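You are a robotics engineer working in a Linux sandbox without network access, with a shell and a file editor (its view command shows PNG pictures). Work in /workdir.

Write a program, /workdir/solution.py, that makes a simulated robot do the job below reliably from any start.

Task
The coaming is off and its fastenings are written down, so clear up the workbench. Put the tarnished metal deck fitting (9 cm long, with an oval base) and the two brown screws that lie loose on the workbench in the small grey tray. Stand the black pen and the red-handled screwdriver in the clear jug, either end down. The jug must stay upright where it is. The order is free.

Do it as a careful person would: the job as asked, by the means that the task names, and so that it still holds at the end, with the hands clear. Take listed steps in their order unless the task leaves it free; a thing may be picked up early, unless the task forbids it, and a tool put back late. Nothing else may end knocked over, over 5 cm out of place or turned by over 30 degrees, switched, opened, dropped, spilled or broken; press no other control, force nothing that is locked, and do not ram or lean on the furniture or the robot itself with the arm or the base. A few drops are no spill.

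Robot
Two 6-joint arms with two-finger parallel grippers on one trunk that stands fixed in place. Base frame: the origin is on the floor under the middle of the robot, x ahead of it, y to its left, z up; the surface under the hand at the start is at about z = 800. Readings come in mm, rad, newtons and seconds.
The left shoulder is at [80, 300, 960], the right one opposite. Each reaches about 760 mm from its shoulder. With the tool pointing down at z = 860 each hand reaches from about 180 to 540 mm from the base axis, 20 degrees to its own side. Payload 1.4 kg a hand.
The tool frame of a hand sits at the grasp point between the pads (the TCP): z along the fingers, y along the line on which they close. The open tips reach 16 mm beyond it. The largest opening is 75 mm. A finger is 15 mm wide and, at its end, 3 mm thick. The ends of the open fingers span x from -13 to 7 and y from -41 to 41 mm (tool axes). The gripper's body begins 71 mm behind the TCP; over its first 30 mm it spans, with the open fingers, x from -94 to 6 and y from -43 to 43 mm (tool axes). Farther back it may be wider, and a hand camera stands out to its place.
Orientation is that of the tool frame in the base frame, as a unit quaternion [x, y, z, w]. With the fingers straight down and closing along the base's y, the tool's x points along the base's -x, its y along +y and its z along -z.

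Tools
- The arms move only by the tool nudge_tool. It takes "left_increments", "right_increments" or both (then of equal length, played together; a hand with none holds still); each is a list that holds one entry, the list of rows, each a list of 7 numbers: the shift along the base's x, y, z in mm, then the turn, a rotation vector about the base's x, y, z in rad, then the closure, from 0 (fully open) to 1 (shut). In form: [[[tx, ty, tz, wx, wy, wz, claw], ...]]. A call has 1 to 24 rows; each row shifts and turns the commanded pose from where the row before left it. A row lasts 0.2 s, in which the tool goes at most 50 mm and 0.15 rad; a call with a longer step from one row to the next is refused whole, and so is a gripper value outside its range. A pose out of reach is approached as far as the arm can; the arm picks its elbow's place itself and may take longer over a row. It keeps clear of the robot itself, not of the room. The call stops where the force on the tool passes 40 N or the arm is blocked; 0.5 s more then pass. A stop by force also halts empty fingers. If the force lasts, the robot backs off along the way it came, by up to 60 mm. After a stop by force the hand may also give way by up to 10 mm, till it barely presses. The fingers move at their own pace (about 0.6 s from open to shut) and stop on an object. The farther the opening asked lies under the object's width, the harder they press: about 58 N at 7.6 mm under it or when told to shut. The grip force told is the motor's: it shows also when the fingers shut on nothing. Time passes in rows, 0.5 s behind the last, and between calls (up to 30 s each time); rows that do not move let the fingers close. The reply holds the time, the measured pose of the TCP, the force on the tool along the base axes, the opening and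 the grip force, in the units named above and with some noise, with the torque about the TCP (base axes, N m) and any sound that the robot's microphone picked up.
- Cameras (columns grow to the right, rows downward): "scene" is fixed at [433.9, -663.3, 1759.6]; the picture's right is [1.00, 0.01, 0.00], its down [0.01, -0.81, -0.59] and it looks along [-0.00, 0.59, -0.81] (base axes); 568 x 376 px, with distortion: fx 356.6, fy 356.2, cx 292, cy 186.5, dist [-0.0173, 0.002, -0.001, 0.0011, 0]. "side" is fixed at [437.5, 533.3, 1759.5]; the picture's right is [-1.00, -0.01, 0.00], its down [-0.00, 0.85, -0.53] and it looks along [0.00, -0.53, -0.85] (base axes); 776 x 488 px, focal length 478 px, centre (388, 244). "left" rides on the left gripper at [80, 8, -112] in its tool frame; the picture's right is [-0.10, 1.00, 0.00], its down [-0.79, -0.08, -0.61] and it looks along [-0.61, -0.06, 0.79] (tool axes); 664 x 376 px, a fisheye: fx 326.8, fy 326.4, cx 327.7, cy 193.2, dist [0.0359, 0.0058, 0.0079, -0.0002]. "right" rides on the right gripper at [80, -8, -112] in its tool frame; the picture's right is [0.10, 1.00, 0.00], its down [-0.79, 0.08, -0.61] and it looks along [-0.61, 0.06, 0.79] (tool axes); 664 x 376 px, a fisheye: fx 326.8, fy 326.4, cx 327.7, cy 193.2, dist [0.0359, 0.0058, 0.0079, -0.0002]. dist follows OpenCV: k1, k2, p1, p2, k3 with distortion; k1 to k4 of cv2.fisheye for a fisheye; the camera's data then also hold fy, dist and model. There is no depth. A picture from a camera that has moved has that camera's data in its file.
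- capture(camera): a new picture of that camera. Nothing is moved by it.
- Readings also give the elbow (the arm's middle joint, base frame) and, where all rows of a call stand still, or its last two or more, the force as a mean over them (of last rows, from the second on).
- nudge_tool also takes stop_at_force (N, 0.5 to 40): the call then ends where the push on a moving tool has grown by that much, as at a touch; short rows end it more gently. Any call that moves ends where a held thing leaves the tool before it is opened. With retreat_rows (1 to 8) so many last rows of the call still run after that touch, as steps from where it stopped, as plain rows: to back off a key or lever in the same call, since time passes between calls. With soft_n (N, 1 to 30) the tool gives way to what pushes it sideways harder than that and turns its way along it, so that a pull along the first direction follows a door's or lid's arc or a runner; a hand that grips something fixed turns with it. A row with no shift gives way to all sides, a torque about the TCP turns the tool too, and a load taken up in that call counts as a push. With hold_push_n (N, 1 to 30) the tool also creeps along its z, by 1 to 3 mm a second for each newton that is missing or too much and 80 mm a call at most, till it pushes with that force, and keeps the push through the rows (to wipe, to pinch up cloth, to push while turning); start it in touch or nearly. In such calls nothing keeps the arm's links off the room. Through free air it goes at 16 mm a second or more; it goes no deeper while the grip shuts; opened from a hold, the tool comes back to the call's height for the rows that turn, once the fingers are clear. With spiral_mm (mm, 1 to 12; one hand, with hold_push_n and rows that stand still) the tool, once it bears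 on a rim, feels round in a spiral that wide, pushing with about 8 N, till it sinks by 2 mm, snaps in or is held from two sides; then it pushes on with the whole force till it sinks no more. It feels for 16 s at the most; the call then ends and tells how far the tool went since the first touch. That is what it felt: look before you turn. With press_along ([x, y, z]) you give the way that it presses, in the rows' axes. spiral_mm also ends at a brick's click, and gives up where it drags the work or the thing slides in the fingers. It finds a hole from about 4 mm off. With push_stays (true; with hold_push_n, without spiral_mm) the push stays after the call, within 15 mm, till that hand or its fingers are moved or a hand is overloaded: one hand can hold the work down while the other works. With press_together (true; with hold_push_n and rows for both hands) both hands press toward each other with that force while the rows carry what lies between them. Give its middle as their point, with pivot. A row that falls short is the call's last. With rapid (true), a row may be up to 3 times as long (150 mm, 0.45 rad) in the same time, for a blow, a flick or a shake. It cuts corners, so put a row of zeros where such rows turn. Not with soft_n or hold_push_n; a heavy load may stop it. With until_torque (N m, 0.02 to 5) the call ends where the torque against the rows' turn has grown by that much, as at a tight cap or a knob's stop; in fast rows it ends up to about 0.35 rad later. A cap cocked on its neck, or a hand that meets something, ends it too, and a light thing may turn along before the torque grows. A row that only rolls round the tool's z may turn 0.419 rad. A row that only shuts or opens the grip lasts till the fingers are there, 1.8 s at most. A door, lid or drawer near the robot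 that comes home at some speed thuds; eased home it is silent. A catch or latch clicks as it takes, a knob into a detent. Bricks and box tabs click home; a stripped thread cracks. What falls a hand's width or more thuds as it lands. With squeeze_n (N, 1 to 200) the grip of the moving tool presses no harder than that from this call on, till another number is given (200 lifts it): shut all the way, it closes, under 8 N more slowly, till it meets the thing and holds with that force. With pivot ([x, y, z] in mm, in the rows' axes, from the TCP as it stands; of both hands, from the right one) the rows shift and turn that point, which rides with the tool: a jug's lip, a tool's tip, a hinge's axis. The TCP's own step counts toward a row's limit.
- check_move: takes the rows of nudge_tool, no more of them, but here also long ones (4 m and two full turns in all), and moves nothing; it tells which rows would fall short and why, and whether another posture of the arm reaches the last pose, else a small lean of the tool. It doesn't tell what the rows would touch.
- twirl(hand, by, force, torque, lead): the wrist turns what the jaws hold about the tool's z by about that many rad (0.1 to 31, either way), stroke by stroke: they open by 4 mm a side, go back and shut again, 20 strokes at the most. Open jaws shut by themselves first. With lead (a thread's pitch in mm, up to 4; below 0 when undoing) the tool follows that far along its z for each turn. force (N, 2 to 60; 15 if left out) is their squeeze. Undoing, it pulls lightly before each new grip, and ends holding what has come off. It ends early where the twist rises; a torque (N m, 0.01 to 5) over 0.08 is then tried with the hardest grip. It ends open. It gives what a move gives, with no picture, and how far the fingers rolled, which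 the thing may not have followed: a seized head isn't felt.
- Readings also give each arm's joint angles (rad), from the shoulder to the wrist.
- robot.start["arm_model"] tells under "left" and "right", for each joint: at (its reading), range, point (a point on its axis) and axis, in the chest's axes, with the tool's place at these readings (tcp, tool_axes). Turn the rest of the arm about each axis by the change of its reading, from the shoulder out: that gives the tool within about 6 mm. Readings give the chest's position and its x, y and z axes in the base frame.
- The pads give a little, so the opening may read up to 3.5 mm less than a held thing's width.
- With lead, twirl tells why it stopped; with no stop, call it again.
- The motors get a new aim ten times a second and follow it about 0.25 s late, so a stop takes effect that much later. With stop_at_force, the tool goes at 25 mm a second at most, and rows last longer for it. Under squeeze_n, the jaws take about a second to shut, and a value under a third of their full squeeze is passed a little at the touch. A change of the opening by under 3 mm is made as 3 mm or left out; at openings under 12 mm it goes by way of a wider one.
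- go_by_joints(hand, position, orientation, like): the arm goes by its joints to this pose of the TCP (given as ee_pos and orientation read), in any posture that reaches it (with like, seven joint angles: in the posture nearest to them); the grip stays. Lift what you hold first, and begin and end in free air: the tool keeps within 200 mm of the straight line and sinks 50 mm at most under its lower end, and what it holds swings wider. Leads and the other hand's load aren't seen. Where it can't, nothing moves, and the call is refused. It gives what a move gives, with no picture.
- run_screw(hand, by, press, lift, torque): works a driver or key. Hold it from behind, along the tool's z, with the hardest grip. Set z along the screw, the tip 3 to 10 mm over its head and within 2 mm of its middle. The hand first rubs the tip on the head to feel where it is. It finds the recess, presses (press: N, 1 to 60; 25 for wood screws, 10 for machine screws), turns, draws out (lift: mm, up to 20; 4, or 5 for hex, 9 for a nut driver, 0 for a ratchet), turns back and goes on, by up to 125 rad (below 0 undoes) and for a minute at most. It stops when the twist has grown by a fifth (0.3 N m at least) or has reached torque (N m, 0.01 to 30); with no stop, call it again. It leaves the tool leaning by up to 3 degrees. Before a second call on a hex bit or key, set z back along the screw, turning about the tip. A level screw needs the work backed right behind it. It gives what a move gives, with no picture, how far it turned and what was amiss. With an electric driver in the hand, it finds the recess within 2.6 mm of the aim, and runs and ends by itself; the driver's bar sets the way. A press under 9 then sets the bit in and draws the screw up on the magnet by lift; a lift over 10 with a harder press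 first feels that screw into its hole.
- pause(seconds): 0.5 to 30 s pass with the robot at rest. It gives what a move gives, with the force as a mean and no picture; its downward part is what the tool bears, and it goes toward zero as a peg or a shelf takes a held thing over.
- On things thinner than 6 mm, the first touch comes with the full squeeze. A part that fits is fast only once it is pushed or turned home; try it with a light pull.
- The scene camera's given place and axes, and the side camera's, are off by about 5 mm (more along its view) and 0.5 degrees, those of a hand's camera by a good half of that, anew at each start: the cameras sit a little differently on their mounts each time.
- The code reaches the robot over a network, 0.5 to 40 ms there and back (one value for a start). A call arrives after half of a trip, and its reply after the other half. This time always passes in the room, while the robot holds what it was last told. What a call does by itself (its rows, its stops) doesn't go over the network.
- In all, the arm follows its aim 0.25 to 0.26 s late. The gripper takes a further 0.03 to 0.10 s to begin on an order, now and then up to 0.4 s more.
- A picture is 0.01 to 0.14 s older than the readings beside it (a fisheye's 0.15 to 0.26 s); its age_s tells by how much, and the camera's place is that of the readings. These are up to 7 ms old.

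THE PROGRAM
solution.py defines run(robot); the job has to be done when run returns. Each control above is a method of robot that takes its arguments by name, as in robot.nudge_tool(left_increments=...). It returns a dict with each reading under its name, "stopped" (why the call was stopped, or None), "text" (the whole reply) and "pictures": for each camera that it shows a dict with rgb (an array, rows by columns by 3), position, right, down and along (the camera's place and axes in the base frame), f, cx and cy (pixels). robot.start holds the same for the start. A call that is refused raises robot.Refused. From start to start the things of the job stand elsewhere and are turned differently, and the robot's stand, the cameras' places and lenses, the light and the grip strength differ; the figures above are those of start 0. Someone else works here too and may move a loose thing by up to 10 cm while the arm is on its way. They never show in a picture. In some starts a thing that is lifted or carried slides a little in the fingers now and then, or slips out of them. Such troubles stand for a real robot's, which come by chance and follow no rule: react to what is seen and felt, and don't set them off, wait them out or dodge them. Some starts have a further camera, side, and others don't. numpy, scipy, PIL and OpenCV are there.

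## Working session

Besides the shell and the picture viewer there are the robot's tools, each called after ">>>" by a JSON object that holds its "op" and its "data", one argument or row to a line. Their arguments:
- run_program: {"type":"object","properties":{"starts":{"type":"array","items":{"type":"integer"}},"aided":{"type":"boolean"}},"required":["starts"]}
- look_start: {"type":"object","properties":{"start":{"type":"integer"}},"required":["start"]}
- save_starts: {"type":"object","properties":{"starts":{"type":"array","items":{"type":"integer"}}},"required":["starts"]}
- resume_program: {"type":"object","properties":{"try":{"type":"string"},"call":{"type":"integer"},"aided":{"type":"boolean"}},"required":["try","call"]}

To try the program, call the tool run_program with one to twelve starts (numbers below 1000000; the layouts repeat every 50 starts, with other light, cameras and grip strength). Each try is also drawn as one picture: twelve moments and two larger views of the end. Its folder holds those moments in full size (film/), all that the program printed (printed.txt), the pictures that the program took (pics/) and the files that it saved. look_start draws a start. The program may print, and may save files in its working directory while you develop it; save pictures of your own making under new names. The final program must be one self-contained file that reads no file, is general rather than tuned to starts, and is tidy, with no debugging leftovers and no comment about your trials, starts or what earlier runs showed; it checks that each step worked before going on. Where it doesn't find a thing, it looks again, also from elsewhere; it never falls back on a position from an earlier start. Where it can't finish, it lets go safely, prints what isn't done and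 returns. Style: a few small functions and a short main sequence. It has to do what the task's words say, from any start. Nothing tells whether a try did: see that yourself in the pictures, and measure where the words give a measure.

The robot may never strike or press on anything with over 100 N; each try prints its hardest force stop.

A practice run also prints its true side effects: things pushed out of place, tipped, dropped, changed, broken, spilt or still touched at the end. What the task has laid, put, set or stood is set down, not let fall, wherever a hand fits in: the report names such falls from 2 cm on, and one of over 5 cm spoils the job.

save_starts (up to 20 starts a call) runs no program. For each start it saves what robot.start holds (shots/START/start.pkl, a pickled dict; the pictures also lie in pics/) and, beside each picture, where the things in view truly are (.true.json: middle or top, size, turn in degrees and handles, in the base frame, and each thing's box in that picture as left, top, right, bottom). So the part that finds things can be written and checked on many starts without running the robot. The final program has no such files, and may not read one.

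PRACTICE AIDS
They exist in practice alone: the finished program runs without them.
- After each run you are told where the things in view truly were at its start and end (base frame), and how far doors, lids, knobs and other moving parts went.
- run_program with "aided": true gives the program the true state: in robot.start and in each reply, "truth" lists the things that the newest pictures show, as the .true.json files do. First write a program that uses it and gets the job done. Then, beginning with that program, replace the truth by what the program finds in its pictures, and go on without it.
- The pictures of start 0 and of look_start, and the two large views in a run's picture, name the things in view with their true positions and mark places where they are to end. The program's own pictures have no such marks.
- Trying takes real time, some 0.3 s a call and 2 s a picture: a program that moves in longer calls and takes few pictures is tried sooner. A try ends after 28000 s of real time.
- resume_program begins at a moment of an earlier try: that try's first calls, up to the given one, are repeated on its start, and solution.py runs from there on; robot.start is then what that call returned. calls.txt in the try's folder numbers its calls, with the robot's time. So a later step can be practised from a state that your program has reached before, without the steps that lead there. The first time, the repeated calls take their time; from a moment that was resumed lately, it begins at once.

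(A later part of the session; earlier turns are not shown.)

>>> {"op": "run_program", "data": {
  "starts": [103,106,107,108,112,113,114,115,118,119]
}}

```text
start 103: the program ran to its end; ended at 409 s after 221 calls; force stops 0; side effects: none; picture: runs/027_start103/film.png
truly, at the start (base frame, mm): red screwdriver middle [387.0, -297.0, 813.0], turned 95.0 degrees; measuring jug middle [595.0, -100.0, 872.0], turned 0.0 degrees; black pen middle [628.0, -356.0, 806.0], turned -160.0 degrees; old bronze screw middle [448.0, -6.0, 805.0], turned 154.0 degrees; screw tray middle [463.0, 240.0, 816.0], turned 9.0 degrees; old bronze screw middle [348.0, 226.0, 805.0], turned 82.0 degrees; fairlead middle [654.0, 137.0, 820.0], turned 153.0 degrees; spare pack release button middle [523.0, -440.0, 825.0], slid to -0.0 (shut 0.0, open 4.0); wooden wedge middle [620.0, 290.0, 809.0], turned -180.0 degrees; wooden wedge middle [620.0, 336.0, 809.0], turned -180.0 degrees; battery pack middle [580.0, -440.0, 822.0], turned 180.0 degrees; wooden wedge middle [620.0, 382.0, 809.0], turned -180.0 degrees; aft toe rail middle [738.0, 243.0, 819.0], turned 90.0 degrees; battery charger middle [610.0, -585.0, 824.0], turned 90.0 degrees; forward toe rail middle [738.0, -402.0, 819.0], turned 90.0 degrees; sanding block middle [805.0, 260.0, 815.0], turned 92.0 degrees
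truly, at the end (base frame, mm): red screwdriver middle [592.0, -77.0, 868.0], turned -135.0 degrees; measuring jug middle [595.0, -100.0, 872.0], turned 0.0 degrees; black pen middle [608.0, -110.0, 867.0], turned -23.0 degrees; old bronze screw middle [509.0, 257.0, 807.0], turned 88.0 degrees; screw tray middle [458.0, 238.0, 816.0], turned 10.0 degrees; old bronze screw middle [499.0, 251.0, 807.0], turned 81.0 degrees; fairlead middle [471.0, 230.0, 826.0], turned 165.0 degrees; spare pack release button middle [523.0, -440.0, 825.0], slid to -0.0 (shut 0.0, open 4.0); battery pack middle [580.0, -440.0, 822.0], turned 180.0 degrees; wooden wedge middle [620.0, 382.0, 809.0], turned -180.0 degrees; wooden wedge middle [620.0, 336.0, 809.0], turned -180.0 degrees; battery charger middle [610.0, -585.0, 824.0], turned 90.0 degrees; wooden wedge middle [620.0, 290.0, 809.0], turned -180.0 degrees; battery charger plug middle [595.0, -748.0, 875.0], turned -180.0 degrees
truly, parts that move: spare pack release button slides from 0 (shut) to 4 (open) mm: -0 at the start, -0 to -0 on the way, -0 at the end

start 106: the program ran to its end; ended at 343 s after 191 calls; force stops 0; side effects: none; picture: runs/027_start106/film.png
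truly, at the start (base frame, mm): red screwdriver middle [376.0, -241.0, 813.0], turned 127.0 degrees; measuring jug middle [618.0, -182.0, 872.0], turned 5.0 degrees; black pen middle [487.0, -167.0, 806.0], turned 108.0 degrees; old bronze screw middle [422.0, 140.0, 805.0], turned -161.0 degrees; screw tray middle [465.0, 286.0, 816.0], turned 156.0 degrees; old bronze screw middle [445.0, 183.0, 805.0], turned 64.0 degrees; fairlead middle [712.0, 164.0, 820.0], turned 43.0 degrees; spare pack release button middle [573.0, -390.0, 825.0], slid to -0.0 (shut 0.0, open 4.0); battery pack middle [630.0, -390.0, 822.0], turned 180.0 degrees; wooden wedge middle [670.0, 340.0, 809.0], turned -180.0 degrees; wooden wedge middle [670.0, 386.0, 809.0], turned -180.0 degrees; wooden wedge middle [670.0, 432.0, 809.0], turned -180.0 degrees; battery charger middle [660.0, -535.0, 824.0], turned 90.0 degrees; aft toe rail middle [788.0, 293.0, 819.0], turned 90.0 degrees; forward toe rail middle [788.0, -352.0, 819.0], turned 90.0 degrees
truly, at the end (base frame, mm): red screwdriver middle [621.0, -165.0, 868.0], turned -125.0 degrees; measuring jug middle [618.0, -182.0, 872.0], turned 5.0 degrees; black pen middle [629.0, -194.0, 866.0], turned -11.0 degrees; old bronze screw middle [426.0, 276.0, 807.0], turned 176.0 degrees; screw tray middle [466.0, 289.0, 816.0], turned 156.0 degrees; old bronze screw middle [427.0, 298.0, 808.0], turned -28.0 degrees; fairlead middle [480.0, 294.0, 828.0], turned -10.0 degrees; spare pack release button middle [573.0, -390.0, 825.0], slid to -0.0 (shut 0.0, open 4.0); battery pack middle [630.0, -390.0, 822.0], turned 180.0 degrees; wooden wedge middle [670.0, 432.0, 809.0], turned -180.0 degrees; wooden wedge middle [670.0, 386.0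, 809.0], turned -180.0 degrees; wooden wedge middle [670.0, 340.0, 809.0], turned -180.0 degrees; battery charger middle [660.0, -535.0, 824.0], turned 90.0 degrees
truly, parts that move: spare pack release button slides from 0 (shut) to 4 (open) mm: -0 at the start, -0 to -0 on the way, -0 at the end

start 107: the program ran to its end; ended at 379 s after 217 calls; force stops 0; side effects: none; picture: runs/027_start107/film.png
truly, at the start (base frame, mm): red screwdriver middle [418.0, -237.0, 813.0], turned -71.0 degrees; measuring jug middle [495.0, -50.0, 872.0], turned 0.0 degrees; black pen middle [542.0, -266.0, 806.0], turned -49.0 degrees; old bronze screw middle [270.0, 44.0, 805.0], turned 115.0 degrees; screw tray middle [394.0, 206.0, 816.0], turned -109.0 degrees; old bronze screw middle [233.0, 159.0, 805.0], turned 15.0 degrees; fairlead middle [518.0, 143.0, 820.0], turned 95.0 degrees; spare pack release button middle [423.0, -390.0, 825.0], slid to -0.0 (shut 0.0, open 4.0); wooden wedge middle [520.0, 340.0, 809.0], turned -180.0 degrees; battery pack middle [480.0, -390.0, 822.0], turned 180.0 degrees; wooden wedge middle [520.0, 386.0, 809.0], turned -180.0 degrees; wooden wedge middle [520.0, 432.0, 809.0], turned -180.0 degrees; aft toe rail middle [638.0, 293.0, 819.0], turned 90.0 degrees; forward toe rail middle [638.0, -352.0, 819.0], turned 90.0 degrees; battery charger middle [510.0, -535.0, 824.0], turned 90.0 degrees; sanding block middle [705.0, 310.0, 815.0], turned 92.0 degrees
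truly, at the end (base frame, mm): red screwdriver middle [482.0, -26.0, 868.0], turned -106.0 degrees; measuring jug middle [495.0, -50.0, 872.0], turned 0.0 degrees; black pen middle [504.0, -61.0, 866.0], turned -16.0 degrees; screw tray middle [400.0, 206.0, 816.0], turned -109.0 degrees; old bronze screw middle [416.0, 241.0, 807.0], turned -96.0 degrees; fairlead middle [380.0, 212.0, 826.0], turned -80.0 degrees; spare pack release button middle [423.0, -390.0, 825.0], slid to -0.0 (shut 0.0, open 4.0); battery pack middle [480.0, -390.0, 822.0], turned 180.0 degrees; wooden wedge middle [520.0, 432.0, 809.0], turned -180.0 degrees; wooden wedge middle [520.0, 386.0, 809.0], turned -180.0 degrees; battery charger middle [510.0, -535.0, 824.0], turned 90.0 degrees; wooden wedge middle [520.0, 340.0, 809.0], turned -180.0 degrees; battery charger plug middle [495.0, -698.0, 875.0], turned -180.0 degrees; battery charger cord middle [508.0, -657.0, 811.0]; forward toe rail middle [638.0, -352.0, 819.0], turned 90.0 degrees; aft toe rail middle [638.0, 293.0, 819.0], turned 90.0 degrees
truly, parts that move: spare pack release button slides from 0 (shut) to 4 (open) mm: -0 at the start, -0 to -0 on the way, -0 at the end

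start 108: the program ran to its end; ended at 395 s after 215 calls; force stops 0; side effects: none; picture: runs/027_start108/film.png
truly, at the start (base frame, mm): red screwdriver middle [438.0, -203.0, 813.0], turned -84.0 degrees; measuring jug middle [539.0, -31.0, 872.0], turned 89.0 degrees; black pen middle [602.0, -178.0, 806.0], turned -157.0 degrees; old bronze screw middle [454.0, 95.0, 805.0], turned -150.0 degrees; screw tray middle [446.0, 327.0, 816.0], turned -127.0 degrees; old bronze screw middle [340.0, 257.0, 805.0], turned -122.0 degrees; fairlead middle [672.0, 146.0, 820.0], turned -78.0 degrees; battery pack middle [580.0, -390.0, 822.0], turned 180.0 degrees; wooden wedge middle [620.0, 340.0, 809.0], turned -180.0 degrees; wooden wedge middle [620.0, 386.0, 809.0], turned -180.0 degrees; wooden wedge middle [620.0, 432.0, 809.0], turned -180.0 degrees; battery charger middle [610.0, -535.0, 824.0], turned 90.0 degrees; aft toe rail middle [738.0, 293.0, 819.0], turned 90.0 degrees; forward toe rail middle [738.0, -352.0, 819.0], turned 90.0 degrees; sanding block middle [805.0, 310.0, 815.0], turned 92.0 degrees; battery charger cord middle [608.0, -657.0, 811.0]
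truly, at the end (base frame, mm): red screwdriver middle [555.0, -41.0, 858.0], turned -95.0 degrees; measuring jug middle [537.0, -22.0, 872.0], turned 91.0 degrees; black pen middle [542.0, -26.0, 853.0], turned 151.0 degrees; screw tray middle [446.0, 323.0, 816.0], turned -127.0 degrees; old bronze screw middle [459.0, 359.0, 808.0], turned 134.0 degrees; fairlead middle [444.0, 318.0, 827.0], turned 53.0 degrees; spare pack release button middle [523.0, -390.0, 825.0], slid to -0.0 (shut 0.0, open 4.0); battery pack middle [580.0, -390.0, 822.0], turned 180.0 degrees; wooden wedge middle [620.0, 432.0, 809.0], turned -180.0 degrees; wooden wedge middle [620.0, 386.0, 809.0], turned -180.0 degrees; wooden wedge middle [620.0, 340.0, 809.0], turned -180.0 degrees; battery charger middle [610.0, -535.0, 824.0], turned 90.0 degrees; battery charger plug middle [595.0, -698.0, 875.0], turned -180.0 degrees; battery charger cord middle [608.0, -657.0, 811.0]
truly, parts that move: spare pack release button slides from 0 (shut) to 4 (open) mm: -0 at the start, -0 to -0 on the way, -0 at the end

start 112: the program ran to its end; ended at 385 s after 213 calls; force stops 0; side effects: none; picture: runs/027_start112/film.png
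truly, at the start (base frame, mm): red screwdriver middle [374.0, -186.0, 813.0], turned 165.0 degrees; measuring jug middle [574.0, -101.0, 872.0], turned 93.0 degrees; black pen middle [576.0, -273.0, 806.0], turned -45.0 degrees; old bronze screw middle [421.0, -74.0, 805.0], turned 4.0 degrees; screw tray middle [436.0, 142.0, 816.0], turned -166.0 degrees; old bronze screw middle [389.0, 242.0, 805.0], turned 176.0 degrees; fairlead middle [578.0, 128.0, 820.0], turned -100.0 degrees; wooden wedge middle [570.0, 290.0, 809.0], turned -180.0 degrees; spare pack release button middle [473.0, -440.0, 825.0], slid to -0.0 (shut 0.0, open 4.0); wooden wedge middle [570.0, 336.0, 809.0], turned -180.0 degrees; wooden wedge middle [570.0, 382.0, 809.0], turned -180.0 degrees; battery pack middle [530.0, -440.0, 822.0], turned 180.0 degrees; aft toe rail middle [688.0, 243.0, 819.0], turned 90.0 degrees; forward toe rail middle [688.0, -402.0, 819.0], turned 90.0 degrees; battery charger middle [560.0, -585.0, 824.0], turned 90.0 degrees; sanding block middle [755.0, 260.0, 815.0], turned 92.0 degrees
truly, at the end (base frame, mm): red screwdriver middle [588.0, -95.0, 868.0], turned -108.0 degrees; measuring jug middle [576.0, -101.0, 872.0], turned 93.0 degrees; black pen middle [603.0, -124.0, 866.0], turned -15.0 degrees; old bronze screw middle [463.0, 158.0, 808.0], turned 12.0 degrees; screw tray middle [437.0, 136.0, 816.0], turned -167.0 degrees; old bronze screw middle [433.0, 149.0, 808.0], turned 123.0 degrees; fairlead middle [426.0, 135.0, 827.0], turned -23.0 degrees; spare pack release button middle [473.0, -440.0, 825.0], slid to -0.0 (shut 0.0, open 4.0); battery pack middle [530.0, -440.0, 822.0], turned 180.0 degrees; wooden wedge middle [570.0,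 382.0, 809.0], turned -180.0 degrees; wooden wedge middle [570.0, 336.0, 809.0], turned -180.0 degrees; wooden wedge middle [570.0, 290.0, 809.0], turned -180.0 degrees; battery charger middle [560.0, -585.0, 824.0], turned 90.0 degrees; battery charger plug middle [545.0, -748.0, 875.0], turned -180.0 degrees; battery charger cord middle [558.0, -707.0, 811.0]; forward toe rail middle [688.0, -402.0, 819.0], turned 90.0 degrees
truly, parts that move: spare pack release button slides from 0 (shut) to 4 (open) mm: -0 at the start, -0 to -0 on the way, -0 at the end

start 113: the program ran to its end; ended at 596 s after 318 calls; force stops 0; side effects: none; picture: runs/027_start113/film.png
truly, at the start (base frame, mm): red screwdriver middle [311.0, -286.0, 813.0], turned -124.0 degrees; measuring jug middle [495.0, -50.0, 872.0], turned 0.0 degrees; black pen middle [568.0, -203.0, 806.0], turned 102.0 degrees; old bronze screw middle [297.0, 192.0, 805.0], turned -123.0 degrees; screw tray middle [389.0, 208.0, 816.0], turned -76.0 degrees; old bronze screw middle [269.0, 48.0, 805.0], turned 129.0 degrees; fairlead middle [541.0, 111.0, 820.0], turned -123.0 degrees; spare pack release button middle [423.0, -390.0, 825.0], slid to -0.0 (shut 0.0, open 4.0); battery pack middle [480.0, -390.0, 822.0], turned 180.0 degrees; wooden wedge middle [520.0, 340.0, 809.0], turned -180.0 degrees; wooden wedge middle [520.0, 386.0, 809.0], turned -180.0 degrees; wooden wedge middle [520.0, 432.0, 809.0], turned -180.0 degrees; forward toe rail middle [638.0, -352.0, 819.0], turned 90.0 degrees; aft toe rail middle [638.0, 293.0, 819.0], turned 90.0 degrees; battery charger middle [510.0, -535.0, 824.0], turned 90.0 degrees; sanding block middle [705.0, 310.0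, 815.0], turned 92.0 degrees
truly, at the end (base frame, mm): red screwdriver middle [484.0, -23.0, 869.0], turned -101.0 degrees; measuring jug middle [495.0, -50.0, 872.0], turned 0.0 degrees; black pen middle [509.0, -60.0, 867.0], turned -22.0 degrees; old bronze screw middle [368.0, 232.0, 808.0], turned 15.0 degrees; screw tray middle [389.0, 198.0, 816.0], turned -76.0 degrees; old bronze screw middle [374.0, 220.0, 809.0], turned -169.0 degrees; fairlead middle [395.0, 185.0, 826.0], turned -85.0 degrees; spare pack release button middle [423.0, -390.0, 825.0], slid to -0.0 (shut 0.0, open 4.0); battery pack middle [480.0, -390.0, 822.0], turned 180.0 degrees; wooden wedge middle [520.0, 432.0, 809.0], turned -180.0 degrees; wooden wedge middle [520.0, 386.0, 809.0], turned -180.0 degrees; battery charger middle [510.0, -535.0, 824.0], turned 90.0 degrees; wooden wedge middle [520.0, 340.0, 809.0], turned -180.0 degrees; battery charger plug middle [495.0, -698.0, 875.0], turned -180.0 degrees; battery charger cord middle [508.0, -657.0, 811.0]; forward toe rail middle [638.0, -352.0, 819.0], turned 90.0 degrees
truly, parts that move: spare pack release button slides from 0 (shut) to 4 (open) mm: -0 at the start, -0 to -0 on the way, -0 at the end
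there is no room for the pen
the screwdriver has slipped out

start 114: the program ran to its end; ended at 403 s after 217 calls; force stops 0; side effects: none; picture: runs/027_start114/film.png
truly, at the start (base frame, mm): red screwdriver middle [410.0, -143.0, 813.0], turned -111.0 degrees; measuring jug middle [554.0, -97.0, 872.0], turned 9.0 degrees; black pen middle [501.0, -288.0, 806.0], turned 146.0 degrees; old bronze screw middle [376.0, -26.0, 805.0], turned 18.0 degrees; screw tray middle [437.0, 260.0, 816.0], turned -75.0 degrees; old bronze screw middle [263.0, 160.0, 805.0], turned 15.0 degrees; fairlead middle [477.0, 51.0, 820.0], turned -117.0 degrees; spare pack release button middle [473.0, -390.0, 825.0], slid to -0.0 (shut 0.0, open 4.0); battery pack middle [530.0, -390.0, 822.0], turned 180.0 degrees; wooden wedge middle [570.0, 340.0, 809.0], turned -180.0 degrees; wooden wedge middle [570.0, 386.0, 809.0], turned -180.0 degrees; wooden wedge middle [570.0, 432.0, 809.0], turned -180.0 degrees; battery charger middle [560.0, -535.0, 824.0], turned 90.0 degrees; aft toe rail middle [688.0, 293.0, 819.0], turned 90.0 degrees; forward toe rail middle [688.0, -352.0, 819.0], turned 90.0 degrees; sanding block middle [755.0, 310.0, 815.0], turned 92.0 degrees
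truly, at the end (base frame, mm): red screwdriver middle [547.0, -75.0, 868.0], turned -108.0 degrees; measuring jug middle [555.0, -97.0, 872.0], turned 9.0 degrees; black pen middle [567.0, -107.0, 866.0], turned -9.0 degrees; old bronze screw middle [429.0, 297.0, 807.0], turned -69.0 degrees; screw tray middle [440.0, 262.0, 816.0], turned -76.0 degrees; old bronze screw middle [419.0, 288.0, 808.0], turned -69.0 degrees; fairlead middle [451.0, 255.0, 827.0], turned 81.0 degrees; spare pack release button middle [473.0, -390.0, 825.0], slid to -0.0 (shut 0.0, open 4.0); battery pack middle [530.0, -390.0, 822.0], turned 180.0 degrees; wooden wedge middle [570.0, 432.0, 809.0], turned -180.0 degrees; wooden wedge middle [570.0, 386.0, 809.0], turned -180.0 degrees; battery charger middle [560.0, -535.0, 824.0], turned 90.0 degrees; wooden wedge middle [570.0, 340.0, 809.0], turned -180.0 degrees; battery charger plug middle [545.0, -698.0, 875.0], turned -180.0 degrees; battery charger cord middle [558.0, -657.0, 811.0]; forward toe rail middle [688.0, -352.0, 819.0], turned 90.0 degrees
truly, parts that move: spare pack release button slides from 0 (shut) to 4 (open) mm: -0 at the start, -0 to -0 on the way, -0 at the end

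start 115: the program ran to its end; ended at 414 s after 233 calls; force stops 0; side effects: none; picture: runs/027_start115/film.png
truly, at the start (base frame, mm): red screwdriver middle [403.0, -255.0, 813.0], turned 10.0 degrees; measuring jug middle [549.0, -64.0, 872.0], turned -5.0 degrees; black pen middle [569.0, -308.0, 806.0], turned 91.0 degrees; old bronze screw middle [366.0, -8.0, 805.0], turned -114.0 degrees; screw tray middle [462.0, 162.0, 816.0], turned 132.0 degrees; old bronze screw middle [277.0, 151.0, 805.0], turned -104.0 degrees; fairlead middle [601.0, 167.0, 820.0], turned 100.0 degrees; spare pack release button middle [473.0, -440.0, 825.0], slid to -0.0 (shut 0.0, open 4.0); wooden wedge middle [570.0, 290.0, 809.0], turned -180.0 degrees; wooden wedge middle [570.0, 336.0, 809.0], turned -180.0 degrees; wooden wedge middle [570.0, 382.0, 809.0], turned -180.0 degrees; battery pack middle [530.0, -440.0, 822.0], turned 180.0 degrees; aft toe rail middle [688.0, 243.0, 819.0], turned 90.0 degrees; forward toe rail middle [688.0, -402.0, 819.0], turned 90.0 degrees; battery charger middle [560.0, -585.0, 824.0], turned 90.0 degrees; sanding block middle [755.0, 260.0, 815.0], turned 92.0 degrees
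truly, at the end (base frame, mm): red screwdriver middle [536.0, -60.0, 854.0], turned 112.0 degrees; measuring jug middle [549.0, -64.0, 872.0], turned -5.0 degrees; black pen middle [520.0, -48.0, 855.0], turned 44.0 degrees; old bronze screw middle [422.0, 181.0, 809.0], turned -58.0 degrees; screw tray middle [464.0, 163.0, 816.0], turned 132.0 degrees; old bronze screw middle [466.0, 204.0, 808.0], turned 103.0 degrees; fairlead middle [467.0, 165.0, 824.0], turned 134.0 degrees; spare pack release button middle [473.0, -440.0, 825.0], slid to -0.0 (shut 0.0, open 4.0); battery pack middle [530.0, -440.0, 822.0], turned 180.0 degrees; wooden wedge middle [570.0, 382.0, 809.0], turned -180.0 degrees; wooden wedge middle [570.0, 336.0, 809.0], turned -180.0 degrees; battery charger middle [560.0, -585.0, 824.0], turned 90.0 degrees; wooden wedge middle [570.0, 290.0, 809.0], turned -180.0 degrees; battery charger plug middle [545.0, -748.0, 875.0], turned -180.0 degrees; battery charger cord middle [558.0, -707.0, 811.0]; forward toe rail middle [688.0, -402.0, 819.0], turned 90.0 degrees
truly, parts that move: spare pack release button slides from 0 (shut) to 4 (open) mm: -0 at the start, -0 to -0 on the way, -0 at the end
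the screwdriver isn't in the fingers

start 118: the program ran to its end; ended at 424 s after 239 calls; force stops 0; side effects: none; picture: runs/027_start118/film.png
truly, at the start (base frame, mm): red screwdriver middle [572.0, -290.0, 813.0], turned -23.0 degrees; measuring jug middle [545.0, -50.0, 872.0], turned 0.0 degrees; black pen middle [474.0, -162.0, 806.0], turned 9.0 degrees; old bronze screw middle [407.0, 59.0, 805.0], turned 12.0 degrees; screw tray middle [377.0, 273.0, 816.0], turned -176.0 degrees; old bronze screw middle [501.0, 213.0, 805.0], turned 180.0 degrees; fairlead middle [587.0, 220.0, 820.0], turned -159.0 degrees; spare pack release button middle [473.0, -390.0, 825.0], slid to -0.0 (shut 0.0, open 4.0); battery pack middle [530.0, -390.0, 822.0], turned 180.0 degrees; wooden wedge middle [570.0, 340.0, 809.0], turned -180.0 degrees; wooden wedge middle [570.0, 386.0, 809.0], turned -180.0 degrees; wooden wedge middle [570.0, 432.0, 809.0], turned -180.0 degrees; battery charger middle [560.0, -535.0, 824.0], turned 90.0 degrees; aft toe rail middle [688.0, 293.0, 819.0], turned 90.0 degrees; forward toe rail middle [688.0, -352.0, 819.0], turned 90.0 degrees; sanding block middle [755.0, 310.0, 815.0], turned 92.0 degrees
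truly, at the end (base frame, mm): red screwdriver middle [537.0, -28.0, 868.0], turned -122.0 degrees; measuring jug middle [545.0, -50.0, 872.0], turned 0.0 degrees; black pen middle [556.0, -59.0, 866.0], turned -22.0 degrees; screw tray middle [371.0, 271.0, 816.0], turned -175.0 degrees; old bronze screw middle [386.0, 284.0, 808.0], turned 94.0 degrees; fairlead middle [380.0, 272.0, 829.0], turned -168.0 degrees; spare pack release button middle [473.0, -390.0, 825.0], slid to -0.0 (shut 0.0, open 4.0); battery pack middle [530.0, -390.0, 822.0], turned 180.0 degrees; wooden wedge middle [570.0, 432.0, 809.0], turned -180.0 degrees; wooden wedge middle [570.0, 386.0, 809.0], turned -180.0 degrees; battery charger middle [560.0, -535.0, 824.0], turned 90.0 degrees; wooden wedge middle [570.0, 340.0, 809.0], turned -180.0 degrees; battery charger plug middle [545.0, -698.0, 875.0], turned -180.0 degrees; battery charger cord middle [558.0, -657.0, 811.0]; forward toe rail middle [688.0, -352.0, 819.0], turned 90.0 degrees
truly, parts that move: spare pack release button slides from 0 (shut) to 4 (open) mm: -0 at the start, -0 to -0 on the way, -0 at the end

start 119: the program ran to its end; ended at 423 s after 240 calls; force stops 0; side effects: none; picture: runs/027_start119/film.png
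truly, at the start (base frame, mm): red screwdriver middle [433.0, -309.0, 813.0], turned -129.0 degrees; measuring jug middle [462.0, -79.0, 872.0], turned 78.0 degrees; black pen middle [557.0, -253.0, 806.0], turned 105.0 degrees; old bronze screw middle [514.0, 101.0, 805.0], turned 156.0 degrees; screw tray middle [383.0, 268.0, 816.0], turned 13.0 degrees; old bronze screw middle [389.0, 127.0, 805.0], turned -19.0 degrees; fairlead middle [581.0, 57.0, 820.0], turned 80.0 degrees; spare pack release button middle [473.0, -440.0, 825.0], slid to -0.0 (shut 0.0, open 4.0); wooden wedge middle [570.0, 290.0, 809.0], turned -180.0 degrees; wooden wedge middle [570.0, 336.0, 809.0], turned -180.0 degrees; wooden wedge middle [570.0, 382.0, 809.0], turned -180.0 degrees; battery pack middle [530.0, -440.0, 822.0], turned 180.0 degrees; aft toe rail middle [688.0, 243.0, 819.0], turned 90.0 degrees; forward toe rail middle [688.0, -402.0, 819.0], turned 90.0 degrees; battery charger middle [560.0, -585.0, 824.0], turned 90.0 degrees; sanding block middle [755.0, 260.0, 815.0], turned 92.0 degrees
truly, at the end (base frame, mm): red screwdriver middle [485.0, -104.0, 869.0], turned 172.0 degrees; measuring jug middle [462.0, -79.0, 872.0], turned 78.0 degrees; black pen middle [465.0, -64.0, 867.0], turned 80.0 degrees; old bronze screw middle [420.0, 284.0, 808.0], turned 112.0 degrees; screw tray middle [380.0, 266.0, 816.0], turned 13.0 degrees; old bronze screw middle [432.0, 293.0, 807.0], turned -77.0 degrees; fairlead middle [381.0, 255.0, 824.0], turned 153.0 degrees; spare pack release button middle [473.0, -440.0, 825.0], slid to -0.0 (shut 0.0, open 4.0); battery pack middle [530.0, -440.0, 822.0], turned 180.0 degrees; wooden wedge middle [570.0, 382.0,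 809.0], turned -180.0 degrees; wooden wedge middle [570.0, 336.0, 809.0], turned -180.0 degrees; battery charger middle [560.0, -585.0, 824.0], turned 90.0 degrees; wooden wedge middle [570.0, 290.0, 809.0], turned -180.0 degrees; battery charger plug middle [545.0, -748.0, 875.0], turned -180.0 degrees; battery charger cord middle [558.0, -707.0, 811.0]; forward toe rail middle [688.0, -402.0, 819.0], turned 90.0 degrees
truly, parts that move: spare pack release button slides from 0 (shut) to 4 (open) mm: -0 at the start, -0 to -0 on the way, -0 at the end
```

```bash
cd /workdir && wc -l src/*.py solution.py && ls runs | tail -30
```

```text
   184 src/a_geo.py
   188 src/b_view.py
   158 src/c_find.py
   200 src/d_plan.py
   331 src/e_act.py
  1061 solution.py
  2122 total
024_start66
024_start70
024_start71
024_start76
024_start78
024_start80
024_start82
024_start84
024_start89
025_start61
026_start100
026_start104
026_start105
026_start109
026_start110
026_start111
026_start120
026_start121
026_start129
026_start131
027_start103
027_start106
027_start107
027_start108
027_start112
027_start113
027_start114
027_start115
027_start118
027_start119
```

```bash
cd /workdir && cat src/a_geo.py src/b_view.py
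```

```text
"""Clear the workbench: fitting and screws into the tray, pen and screwdriver into the jug.

Lengths are in mm and angles in rad; poses are 4x4 frames in the robot's base frame.
"""
from dataclasses import dataclass
from functools import partial
from itertools import product

import cv2
import numpy as np
from scipy import ndimage
from scipy.linalg import block_diag
from scipy.spatial.distance import cdist
from scipy.spatial.transform import Rotation

BENCH = 800.0
CORNER, SPAN = np.array([120.0, -780.0]), np.array([900.0, 1560.0])  # the mapped area
SIDE = {"left": 1, "right": -1}
SHOULDERS = {hand: np.array([60.0, 300.0 * side, 960.0]) for hand, side in SIDE.items()}
UPPER, FORE, FORE_BEND, WRIST, HAND = 264.0, 252.2, 0.2402, 74.0, np.array([44.0, 0.0, 166.4])
LIMITS = np.array([[-2.4, -1.53, 0.45, -1.535, -1.535, -2.059], [2.4, 2.059, 3.054, 1.535, 1.535, 2.059]])
CAMERA = np.array([80.0, 0.0, -112.0])  # in the tool's frame
RANDOM = np.random.default_rng(0)


@dataclass(eq=False)
class Thing:
    """Its frame lies in the middle of its axis, `level` over its underside, with x toward its tip or handle."""
    kind: str
    length: float
    width: float
    level: float
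    goal: "Thing" = None
    pose: np.ndarray = None
    moves: int = 0  # how often it has been set down
    done: bool = False
    lost: bool = True  # its pose, if it has one, is only where it was seen last


class Trouble(Exception):
    """A step that didn't work."""


def require(condition, problem):
    if not condition:
        raise Trouble(problem)


# ---------------------------------------------------------------- geometry

def frame(x=0, y=0, z=0, yaw=0, lean=0, pitch=0):
    """Frames shifted to x, y, z and then turned about their z, x and y."""
    values = np.stack(np.broadcast_arrays(x, y, z, yaw, lean, pitch), -1).astype(float)
    flat = values.reshape(-1, 6)
    frames = np.tile(np.eye(4), (len(flat), 1, 1))
    frames[:, :3, 3], frames[:, :3, :3] = flat[:, :3], Rotation.from_euler("ZXY", flat[:, 3:]).as_matrix()
    return frames.reshape(*values.shape[:-1], 4, 4)


def tool(x, y, z, heading=0, tilt=0, lean=0):
    """Tool poses: fingers down, then tilted to point along the heading, away from the camera."""
    return frame(x, y, z, heading, lean, np.pi - tilt)


def carry(frames, points):
    """Points given in the frames' own axes, in base axes."""
    return np.asarray(points) @ frames[..., :3, :3].swapaxes(-1, -2) + frames[..., None, :3, 3]


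def offset(frames, change):
    """Frames turned about their own origin (rotation vector) and shifted, both in base axes."""
    moved = frames.copy()
    moved[..., :3, :3] = Rotation.from_rotvec(change[..., :3]).as_matrix() @ frames[..., :3, :3]
    moved[..., :3, 3] += change[..., 3:]
    return moved


def change(start, end):
    """The turn and shift that `offset` needs to get from one pose to another."""
    return np.r_[Rotation.from_matrix(end[:3, :3] @ start[:3, :3].T).as_rotvec(), end[:3, 3] - start[:3, 3]]


def apart(start, end):
    """The way from one pose to another: its shift, or what its turn is worth."""
    step = change(start, end)
    return max(350 * np.linalg.norm(step[:3]), np.linalg.norm(step[3:]))


def along(corners, step):
    """Points at most a step apart on the line through the corners."""
    parts = [np.linspace(a, b, int(np.linalg.norm(np.subtract(a, b)[:3]) / step) + 2)[1:]
             for a, b in zip(corners, corners[1:])]
    return np.concatenate([corners[:1], *parts])


def search(cost, bounds, rounds=16, size=200):
    """The cheapest parameters within the bounds that breeding from random samples finds, and their cost."""
    low, high = np.transpose(bounds)
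    samples = RANDOM.uniform(low, high, (5 * size, len(low)))
    costs = cost(*samples.T)
    for scatter in np.geomspace(0.4, 0.03, rounds):
        best = np.argsort(costs)[:size // 5]
        mother, father = samples[RANDOM.choice(best, (2, size))]
        dice = RANDOM.random(mother.shape)
        mutation = (dice > 0.6) * RANDOM.normal(0, scatter * (high - low), dice.shape)
        young = np.clip(np.where(dice < 0.25, father, mother) + mutation, low, high)
        samples, costs = np.r_[samples[best], young], np.r_[costs[best], cost(*young.T)]
    return samples[costs.argmin()], costs.min()


def links(hand, joints):
    """The frames at the shoulder, at the wrist's two bends and at the tool."""
    q = np.moveaxis(joints, -1, 0)
    shoulder = frame(*SHOULDERS[hand], q[0])
    elbow = shoulder @ frame(20, pitch=q[1]) @ frame(z=UPPER, pitch=q[2] - FORE_BEND)
    wrist = elbow @ frame(z=FORE, pitch=q[3] + FORE_BEND)
    palm = wrist @ frame(z=WRIST, lean=q[4])
    return shoulder, wrist, palm, palm @ frame(yaw=q[5]) @ frame(*HAND)


def tool_at(hand, joints):
    return links(hand, joints)[-1]


def solve(hand, poses):
    """Joint angles for tool poses; out of reach, the elbow comes out straight, beyond its limit."""
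    x, y, z = np.moveaxis(carry(poses, [-HAND])[..., 0, :] - SHOULDERS[hand], -1, 0)
    yaw = np.arctan2(y, x)
    turn = frame(yaw=-yaw) @ poses
    pitch = np.arctan2(turn[..., 0, 2], turn[..., 2, 2]) % (2 * np.pi)
    out, up = np.hypot(x, y) - 20 - WRIST * np.sin(pitch), z - WRIST * np.cos(pitch)
    stretch = (out**2 + up**2 - UPPER**2 - FORE**2) / (2 * UPPER * FORE)
    bend = np.arccos(np.clip(stretch, -1, 1)) - np.maximum(stretch - 1, 0)
    shoulder = np.arctan2(out, up) - np.arctan2(FORE * np.sin(bend), UPPER + FORE * np.cos(bend))
    return np.stack([yaw, shoulder, bend + FORE_BEND, pitch - shoulder - bend - FORE_BEND,
                     -np.arcsin(np.clip(turn[..., 1, 2], -1, 1)), np.arctan2(turn[..., 1, 0], turn[..., 1, 1])], -1)


def slack(joints):
    """How far the tightest joint is from its limit."""
    return np.minimum(joints - LIMITS[0], LIMITS[1] - joints).min(-1)


def steps(hand, corners, pace):
    """Poses from the first corner through the others, at most a pace apart.

    A stretched arm strays from its readings, above all when fast: so the elbow stays bent, and slow near the stretch.
    """
    path = [offset(a, part * change(a, b)) for a, b in zip(corners, corners[1:]) for part in np.linspace(0, 1, 6)]
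    joints = solve(hand, np.array(path))
    joints += np.outer(np.maximum(FORE_BEND + 0.4 - joints[:, 2], 0), [0, -0.5, 1, -0.5, 0, 0])
    path, stretch = tool_at(hand, joints), 1 / (joints[:, 2] - FORE_BEND)
    rows = np.maximum([apart(a, b) / pace for a, b in zip(path, path[1:])], 9 * np.abs(np.diff(stretch)))
    marks = np.cumsum([0, *rows + 1e-6])
    places = np.interp(np.linspace(0, marks[-1], int(marks[-1]) + 2)[1:], marks, range(len(marks)))
    legs = np.ceil(places).astype(int) - 1
    return [offset(path[leg], (place - leg) * change(*path[leg:leg + 2])) for place, leg in zip(places, legs)]


def carry_balls(frames, balls):
    points = carry(frames, balls[..., :3])
    return np.concatenate([points, np.broadcast_to(balls[..., 3:], (*points.shape[:-1], 1))], -1)


def hand_outline():
    """Balls (x, y, z, radius) on the fingers' edges, the gripper's body, the camera and the wrist."""
    x, z = along([(6, -71), (6, 16), (-6, 16), (-13, 8), (-48, -36), (-70, -46), (-94, -51)], 9).T
    back = np.interp(z, [-52, -5, 16], [24, 7, 3])
    fingers = np.concatenate([np.c_[x, y, z, 0 * x] for y in (back, -back, back / 20, -back / 20)])
    corners = (1, 38), (1, -38), (-89, -38), (-89, 38), (1, 38)
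    body = [along([(x, y, z, 5) for x, y in corners], 13) for z in (-76, -96)]
    camera = along([(0, 0, -115, 12), (75, 0, -122, 12), (94, 0, -122, 26)], 15)
    return np.concatenate([fingers, *body, camera, [(-44, 0, z, 40) for z in (-115, -140, -166, -200, -240)]])


HAND_BALLS, SIDE_MOTOR = hand_outline(), np.array([(-40, 0, 0, 40), (-70, 0, 0, 44), (-65, 0, -35, 38)])


def hand_balls(poses, joints, opening):
    """The hand's outline at these tool poses. The motor at the wrist's side doesn't turn with the last joint."""
    fingers = np.sign(HAND_BALLS[:, 1]) * (HAND_BALLS[:, 3] == 0)
    balls = HAND_BALLS + np.multiply.outer(opening, np.outer(fingers, [0, 0.5, 0, 0]))
    wrist = poses @ frame(*-HAND, -joints[..., 5])
    return np.concatenate([carry_balls(poses, balls), carry_balls(wrist, SIDE_MOTOR)], -2)


# ---------------------------------------------------------------- pictures

def grid(cell, z, corner=CORNER, span=SPAN):
    x, y = np.meshgrid(*(np.arange(c, c + s, cell) for c, s in zip(corner, span)), indexing="ij")
    return np.stack([x, y, np.full(x.shape, z)], -1).astype(np.float32)


def ramp(value, zero, one):
    return np.clip((value - zero) / (one - zero), 0, 1)


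def edge_ways(shades, points):
    """The edges on a grid of points as complex numbers: twice the edge's angle, and up to 1 for its crispness."""
    cell = points[1, 0, 0] - points[0, 0, 0]
    along_x, along_y = np.gradient(cv2.GaussianBlur(shades, (0, 0), 1 / cell), cell, axis=(0, 1))
    slope = along_x + 1j * along_y
    return np.complex64((slope**2).sum(-1) / ((np.abs(slope)**2).sum(-1) + 0.05**2))


class View:
    """A picture and its camera's place, set right by an error: a turn about the pivot, and a shift."""

    def __init__(self, picture, hand=None, joints=None, opening=0, error=np.zeros(6)):
        self.picture, self.hand, self.joints = picture, hand, joints
        self.smooth = cv2.GaussianBlur(picture["rgb"], (0, 0), 0.7)
        self.clear = np.full(self.smooth.shape[:2], 255, np.uint8)
        self.pivot = tool_at(hand, joints)[:3, 3] if hand else np.array(picture["position"], float)
        if hand:
            self.correct(np.zeros(6))
            self.hide_gripper(tool_at(hand, joints), opening / 2)
        self.correct(error)
        wood, seen = self.sample(self.smooth, grid(6, BENCH, (330, -500), (290, 1000)))
        self.wood = np.log(np.median(wood[seen] if seen.any() else wood[0], 0) + 8).astype(np.float32)
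        self.find_marks()

    def correct(self, error):
        turn = Rotation.from_rotvec(error[:3]).as_matrix()
        self.error = error
        self.axes = np.array([self.picture[axis] for axis in ("right", "down", "along")]) @ turn.T
        self.eye = self.pivot + turn @ (self.picture["position"] - self.pivot) + error[3:]

    def project(self, points):
        lens, k = self.picture, self.picture.get("dist", np.zeros(5))
        x, y, z = np.moveaxis((points - self.eye) @ self.axes.T, -1, 0)
        if lens.get("model") == "fisheye":
            r = np.hypot(x, y) + 1e-9
            angle = np.minimum(np.arctan2(r, z), 1.6)
            x, y = [x, y] * (angle * np.polyval([*k[3::-1], 1], angle**2) / r)
        else:
            x, y = np.clip([x, y] / np.maximum(z, 1), -1.5, 1.5)
            r2 = x * x + y * y
            radial = np.polyval([k[4], k[1], k[0], 1], r2) + 2 * k[2] * y + 2 * k[3] * x
            x, y = x * radial + k[3] * r2, y * radial + k[2] * r2
        return np.stack([lens["f"] * x + lens["cx"], lens.get("fy", lens["f"]) * y + lens["cy"]], -1).astype(np.float32)

    def hide_gripper(self, pose, gap):
        finger = (7, 17, 3), (-7, 17, 3), (7, -5, 7), (7, -52, 24), (-60, -40, 3), (7, -71, 24)
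        parts = [[(x, side * y, z) for x, z, back in finger for y in (gap, gap + back)] for side in (1, -1)]
        for part in [*parts, list(product((7, -94), (-45, -20, 0, 20, 45), (-50, -71)))]:
            cv2.fillConvexPoly(self.clear, cv2.convexHull(self.project(carry(pose, part)).round().astype(np.int32)), 0)
        self.clear = cv2.erode(self.clear, np.ones((15, 15)))

    def sample(self, image, points):
        """The image's values at these points in the room, and which of them are in sight."""
        pixels = self.project(points)
        values, clear = [cv2.remap(layer, pixels, None, cv2.INTER_LINEAR) for layer in (image, self.clear)]
        return values, clear == 255

    def find_marks(self):
        """Marks on the bench top, seen as from straight above: their rays and their looks."""
        grey, seen = self.sample(cv2.cvtColor(self.picture["rgb"], cv2.COLOR_RGB2GRAY), grid(1.5, BENCH))
        shade, seen = np.log(grey + np.float32(15)), seen.astype(np.uint8)
        mean = cv2.GaussianBlur(shade * seen, (0, 0), 20) / (cv2.GaussianBlur(np.float32(seen), (0, 0), 20) + 1e-6)
        flat = np.clip(128 + 160.0 * seen * (shade - mean), 0, 255).astype(np.uint8)
        sift = cv2.SIFT_create(1500, contrastThreshold=0.012)
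        marks = list({mark.pt: mark for mark in sift.detect(flat, cv2.erode(seen, np.ones((13, 13))))}.values())
        for mark in marks:
            mark.angle = 0
        marks, self.looks = sift.compute(flat, marks)
        spots = np.reshape([(*(CORNER + 1.5 * np.flip(mark.pt)), BENCH) for mark in marks], (-1, 3))
        self.rays = (spots - self.eye) @ self.axes.T
        odd = cv2.blur(self.cue("odd", grid(3, BENCH))[0], (7, 7))
        self.flat = ramp(odd[tuple(((spots[:, :2] - CORNER) / 3).astype(int).T)], 0.1, 0.02)

    def cue(self, name, points):
        """How the colours at these points differ from the bench's wood, in sun or shade, and which are in sight."""
        colours, seen = self.sample(self.smooth, points)
        shades = np.log(colours + np.float32(8)) - self.wood
        red, green, blue = np.moveaxis(shades, -1, 0)
        light = (red + green + blue) / 3
        pale, olive = blue - red + light / 2, green - (red + blue) / 2
        cues = {
            "pale": lambda: np.clip(3 * pale, -0.5, 1),
            "blue": lambda: ramp(np.maximum(pale, blue - red - 0.15), 0.1, 0.3),
            "red": lambda: ramp(red - green, 0.3, 0.7),
            "olive": lambda: np.clip(olive / 0.06, -1, 1),
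            "cold": lambda: blue - red,
            "black": lambda: ramp(light, -0.35, -0.8) * ramp(blue - red, -0.1, 0.15),
            "brown": lambda: ramp(pale, -0.12, -0.45) * ramp(red - green, 0.6, 0.4),
            "odd": lambda: ramp(np.hypot(np.hypot(pale / 0.2, olive / 0.045), 3 * ramp(light, -0.3, -0.9)), 0.6, 1.4),
            "straight": lambda: edge_ways(shades, points).real,
            "slanted": lambda: edge_ways(shades, points).imag}
        return cues[name](), seen

    def footing(self):
        """Where the marks lie on the bench, their rays' slopes, and how the error moves them."""
        rays = self.rays @ self.axes
        slope = rays[:, :2] / -rays[:, 2:]
        spots = self.eye[:2] + slope * (self.eye[2] - BENCH)
        lever = np.c_[spots, np.full(len(spots), BENCH)] - self.pivot
        moves = np.concatenate([np.cross(np.eye(3), lever[:, None]), np.tile(np.eye(3), (len(spots), 1, 1))], 1)
        return spots, slope, moves[..., :2] + moves[..., 2:] * slope[:, None]


def joint_effects(joints):
    """How the tool turns and shifts with the shoulder's first joint and the wrist's three."""
    shoulder, wrist, palm, tip = links("left", joints)
    axes = np.stack([shoulder[:, :3, 2], wrist[:, :3, 1], palm[:, :3, 0], palm[:, :3, 2]], -1)
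    levers = np.stack([(tip - link)[:, :3, 3] for link in (shoulder, wrist, palm, palm)], -1)
    return np.concatenate([axes, np.cross(axes, levers, axis=1)], 1)


CALIBRATED = joint_effects(solve("left", tool([380], 300, 900))) * np.repeat([0, 0.85], 3)[:, None]


def spread(turn, shift):
    """The covariance of an error with these standard deviations."""
    return np.diag(np.repeat([turn, shift], 3)**2)


def error_link(first, second):
    """Covariance of a hand's errors in two sets of postures.

    They come from offsets in the joints, whose shift is mostly calibrated away at rest, and from a part that drifts.
    """
    def offsets(joints):
        return ((joint_effects(joints) - CALIBRATED) * [0.01, 0.045, 0.028, 0.04]).reshape(-1, 4)
    near = np.exp(-2 * cdist(first, second, "sqeuclidean"))
    drift = np.kron(near, spread(0.006, 1.3)) + np.kron(np.ones_like(near), spread(0, 2))
    return offsets(first) @ offsets(second).T + drift


def error_covariance(views):
    covariance = block_diag(*[spread(0.006, 1.0) if view.hand else spread(0.007, 4.0) for view in views])
    for hand in {view.hand for view in views} - {None}:
        own = np.repeat([view.hand == hand for view in views], 6)
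        joints = np.array([view.joints for view in views if view.hand == hand])
        covariance[np.ix_(own, own)] += error_link(joints, joints)
    return covariance


def match(a, b, window):
    """The indices of the marks that look alike in two views and lie within the window of each other."""
    if min(len(a.rays), len(b.rays)) < 2:
        return np.zeros((2, 0), int)
    unlike = (a.looks**2).sum(1)[:, None] + (b.looks**2).sum(1) - 2 * a.looks @ b.looks.T
    unlike[cdist(a.footing()[0], b.footing()[0]) > window] = 600**2
    i, j = np.arange(len(unlike)), unlike.argmin(1)
    best, second = np.partition(unlike, 1, axis=1)[:, :2].T
    good = (unlike.argmin(0)[j] == i) & (best < 0.75**2 * second) & (best < 280**2)
    return i[good], j[good]


def register(views, known=(), window=60):
    """Set the views' errors so that their marks meet on the bench, and meet those of the known views."""
    every, n = [*views, *known], 6 * len(views)
    pairs = [(a, b, *match(every[a], every[b], window)) for a in range(len(views)) for b in range(a + 1, len(every))]
    prior, fixed = np.linalg.inv(error_covariance(every)), [view.footing() for view in known]
    for scale in np.geomspace(window / 3, 1.5, 20):
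        spots, slopes, moves = zip(*[view.footing() for view in views], *fixed)
        errors = np.concatenate([view.error for view in every])
        normal, gradient = prior.copy(), prior @ errors
        for a, b, i, j in pairs:
            # A mark above the bench misses only along the parallax, so the miss across it is weighed first.
            parallax = slopes[a][i] - slopes[b][j] + 1e-6
            parallax /= np.linalg.norm(parallax, axis=1, keepdims=True)
            ways = np.stack([parallax[:, ::-1] * [1, -1], parallax], 1)
            miss = np.einsum("nwk,nk->nw", ways, spots[a][i] - spots[b][j])
            weight = np.cumprod(1 / (1 + (miss / scale)**2)**2, axis=1) / (2.5 + scale / 3)**2
            weight[:, 1] *= np.maximum(every[a].flat[i] * every[b].flat[j], ramp(scale, 4, 12))
            effect = np.einsum("nwk,npk->nwp", ways, np.concatenate([moves[a][i], -moves[b][j]], 1))
            both = np.r_[6 * a:6 * a + 6, 6 * b:6 * b + 6]
            normal[np.ix_(both, both)] += np.einsum("nwp,nw,nwq->pq", effect, weight, effect)
            gradient[both] += np.einsum("nwp,nw->p", effect, weight * miss)
        for view, error in zip(views, (errors[:n] - np.linalg.solve(normal[:n, :n], gradient[:n])).reshape(-1, 6)):
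            view.correct(error)
```

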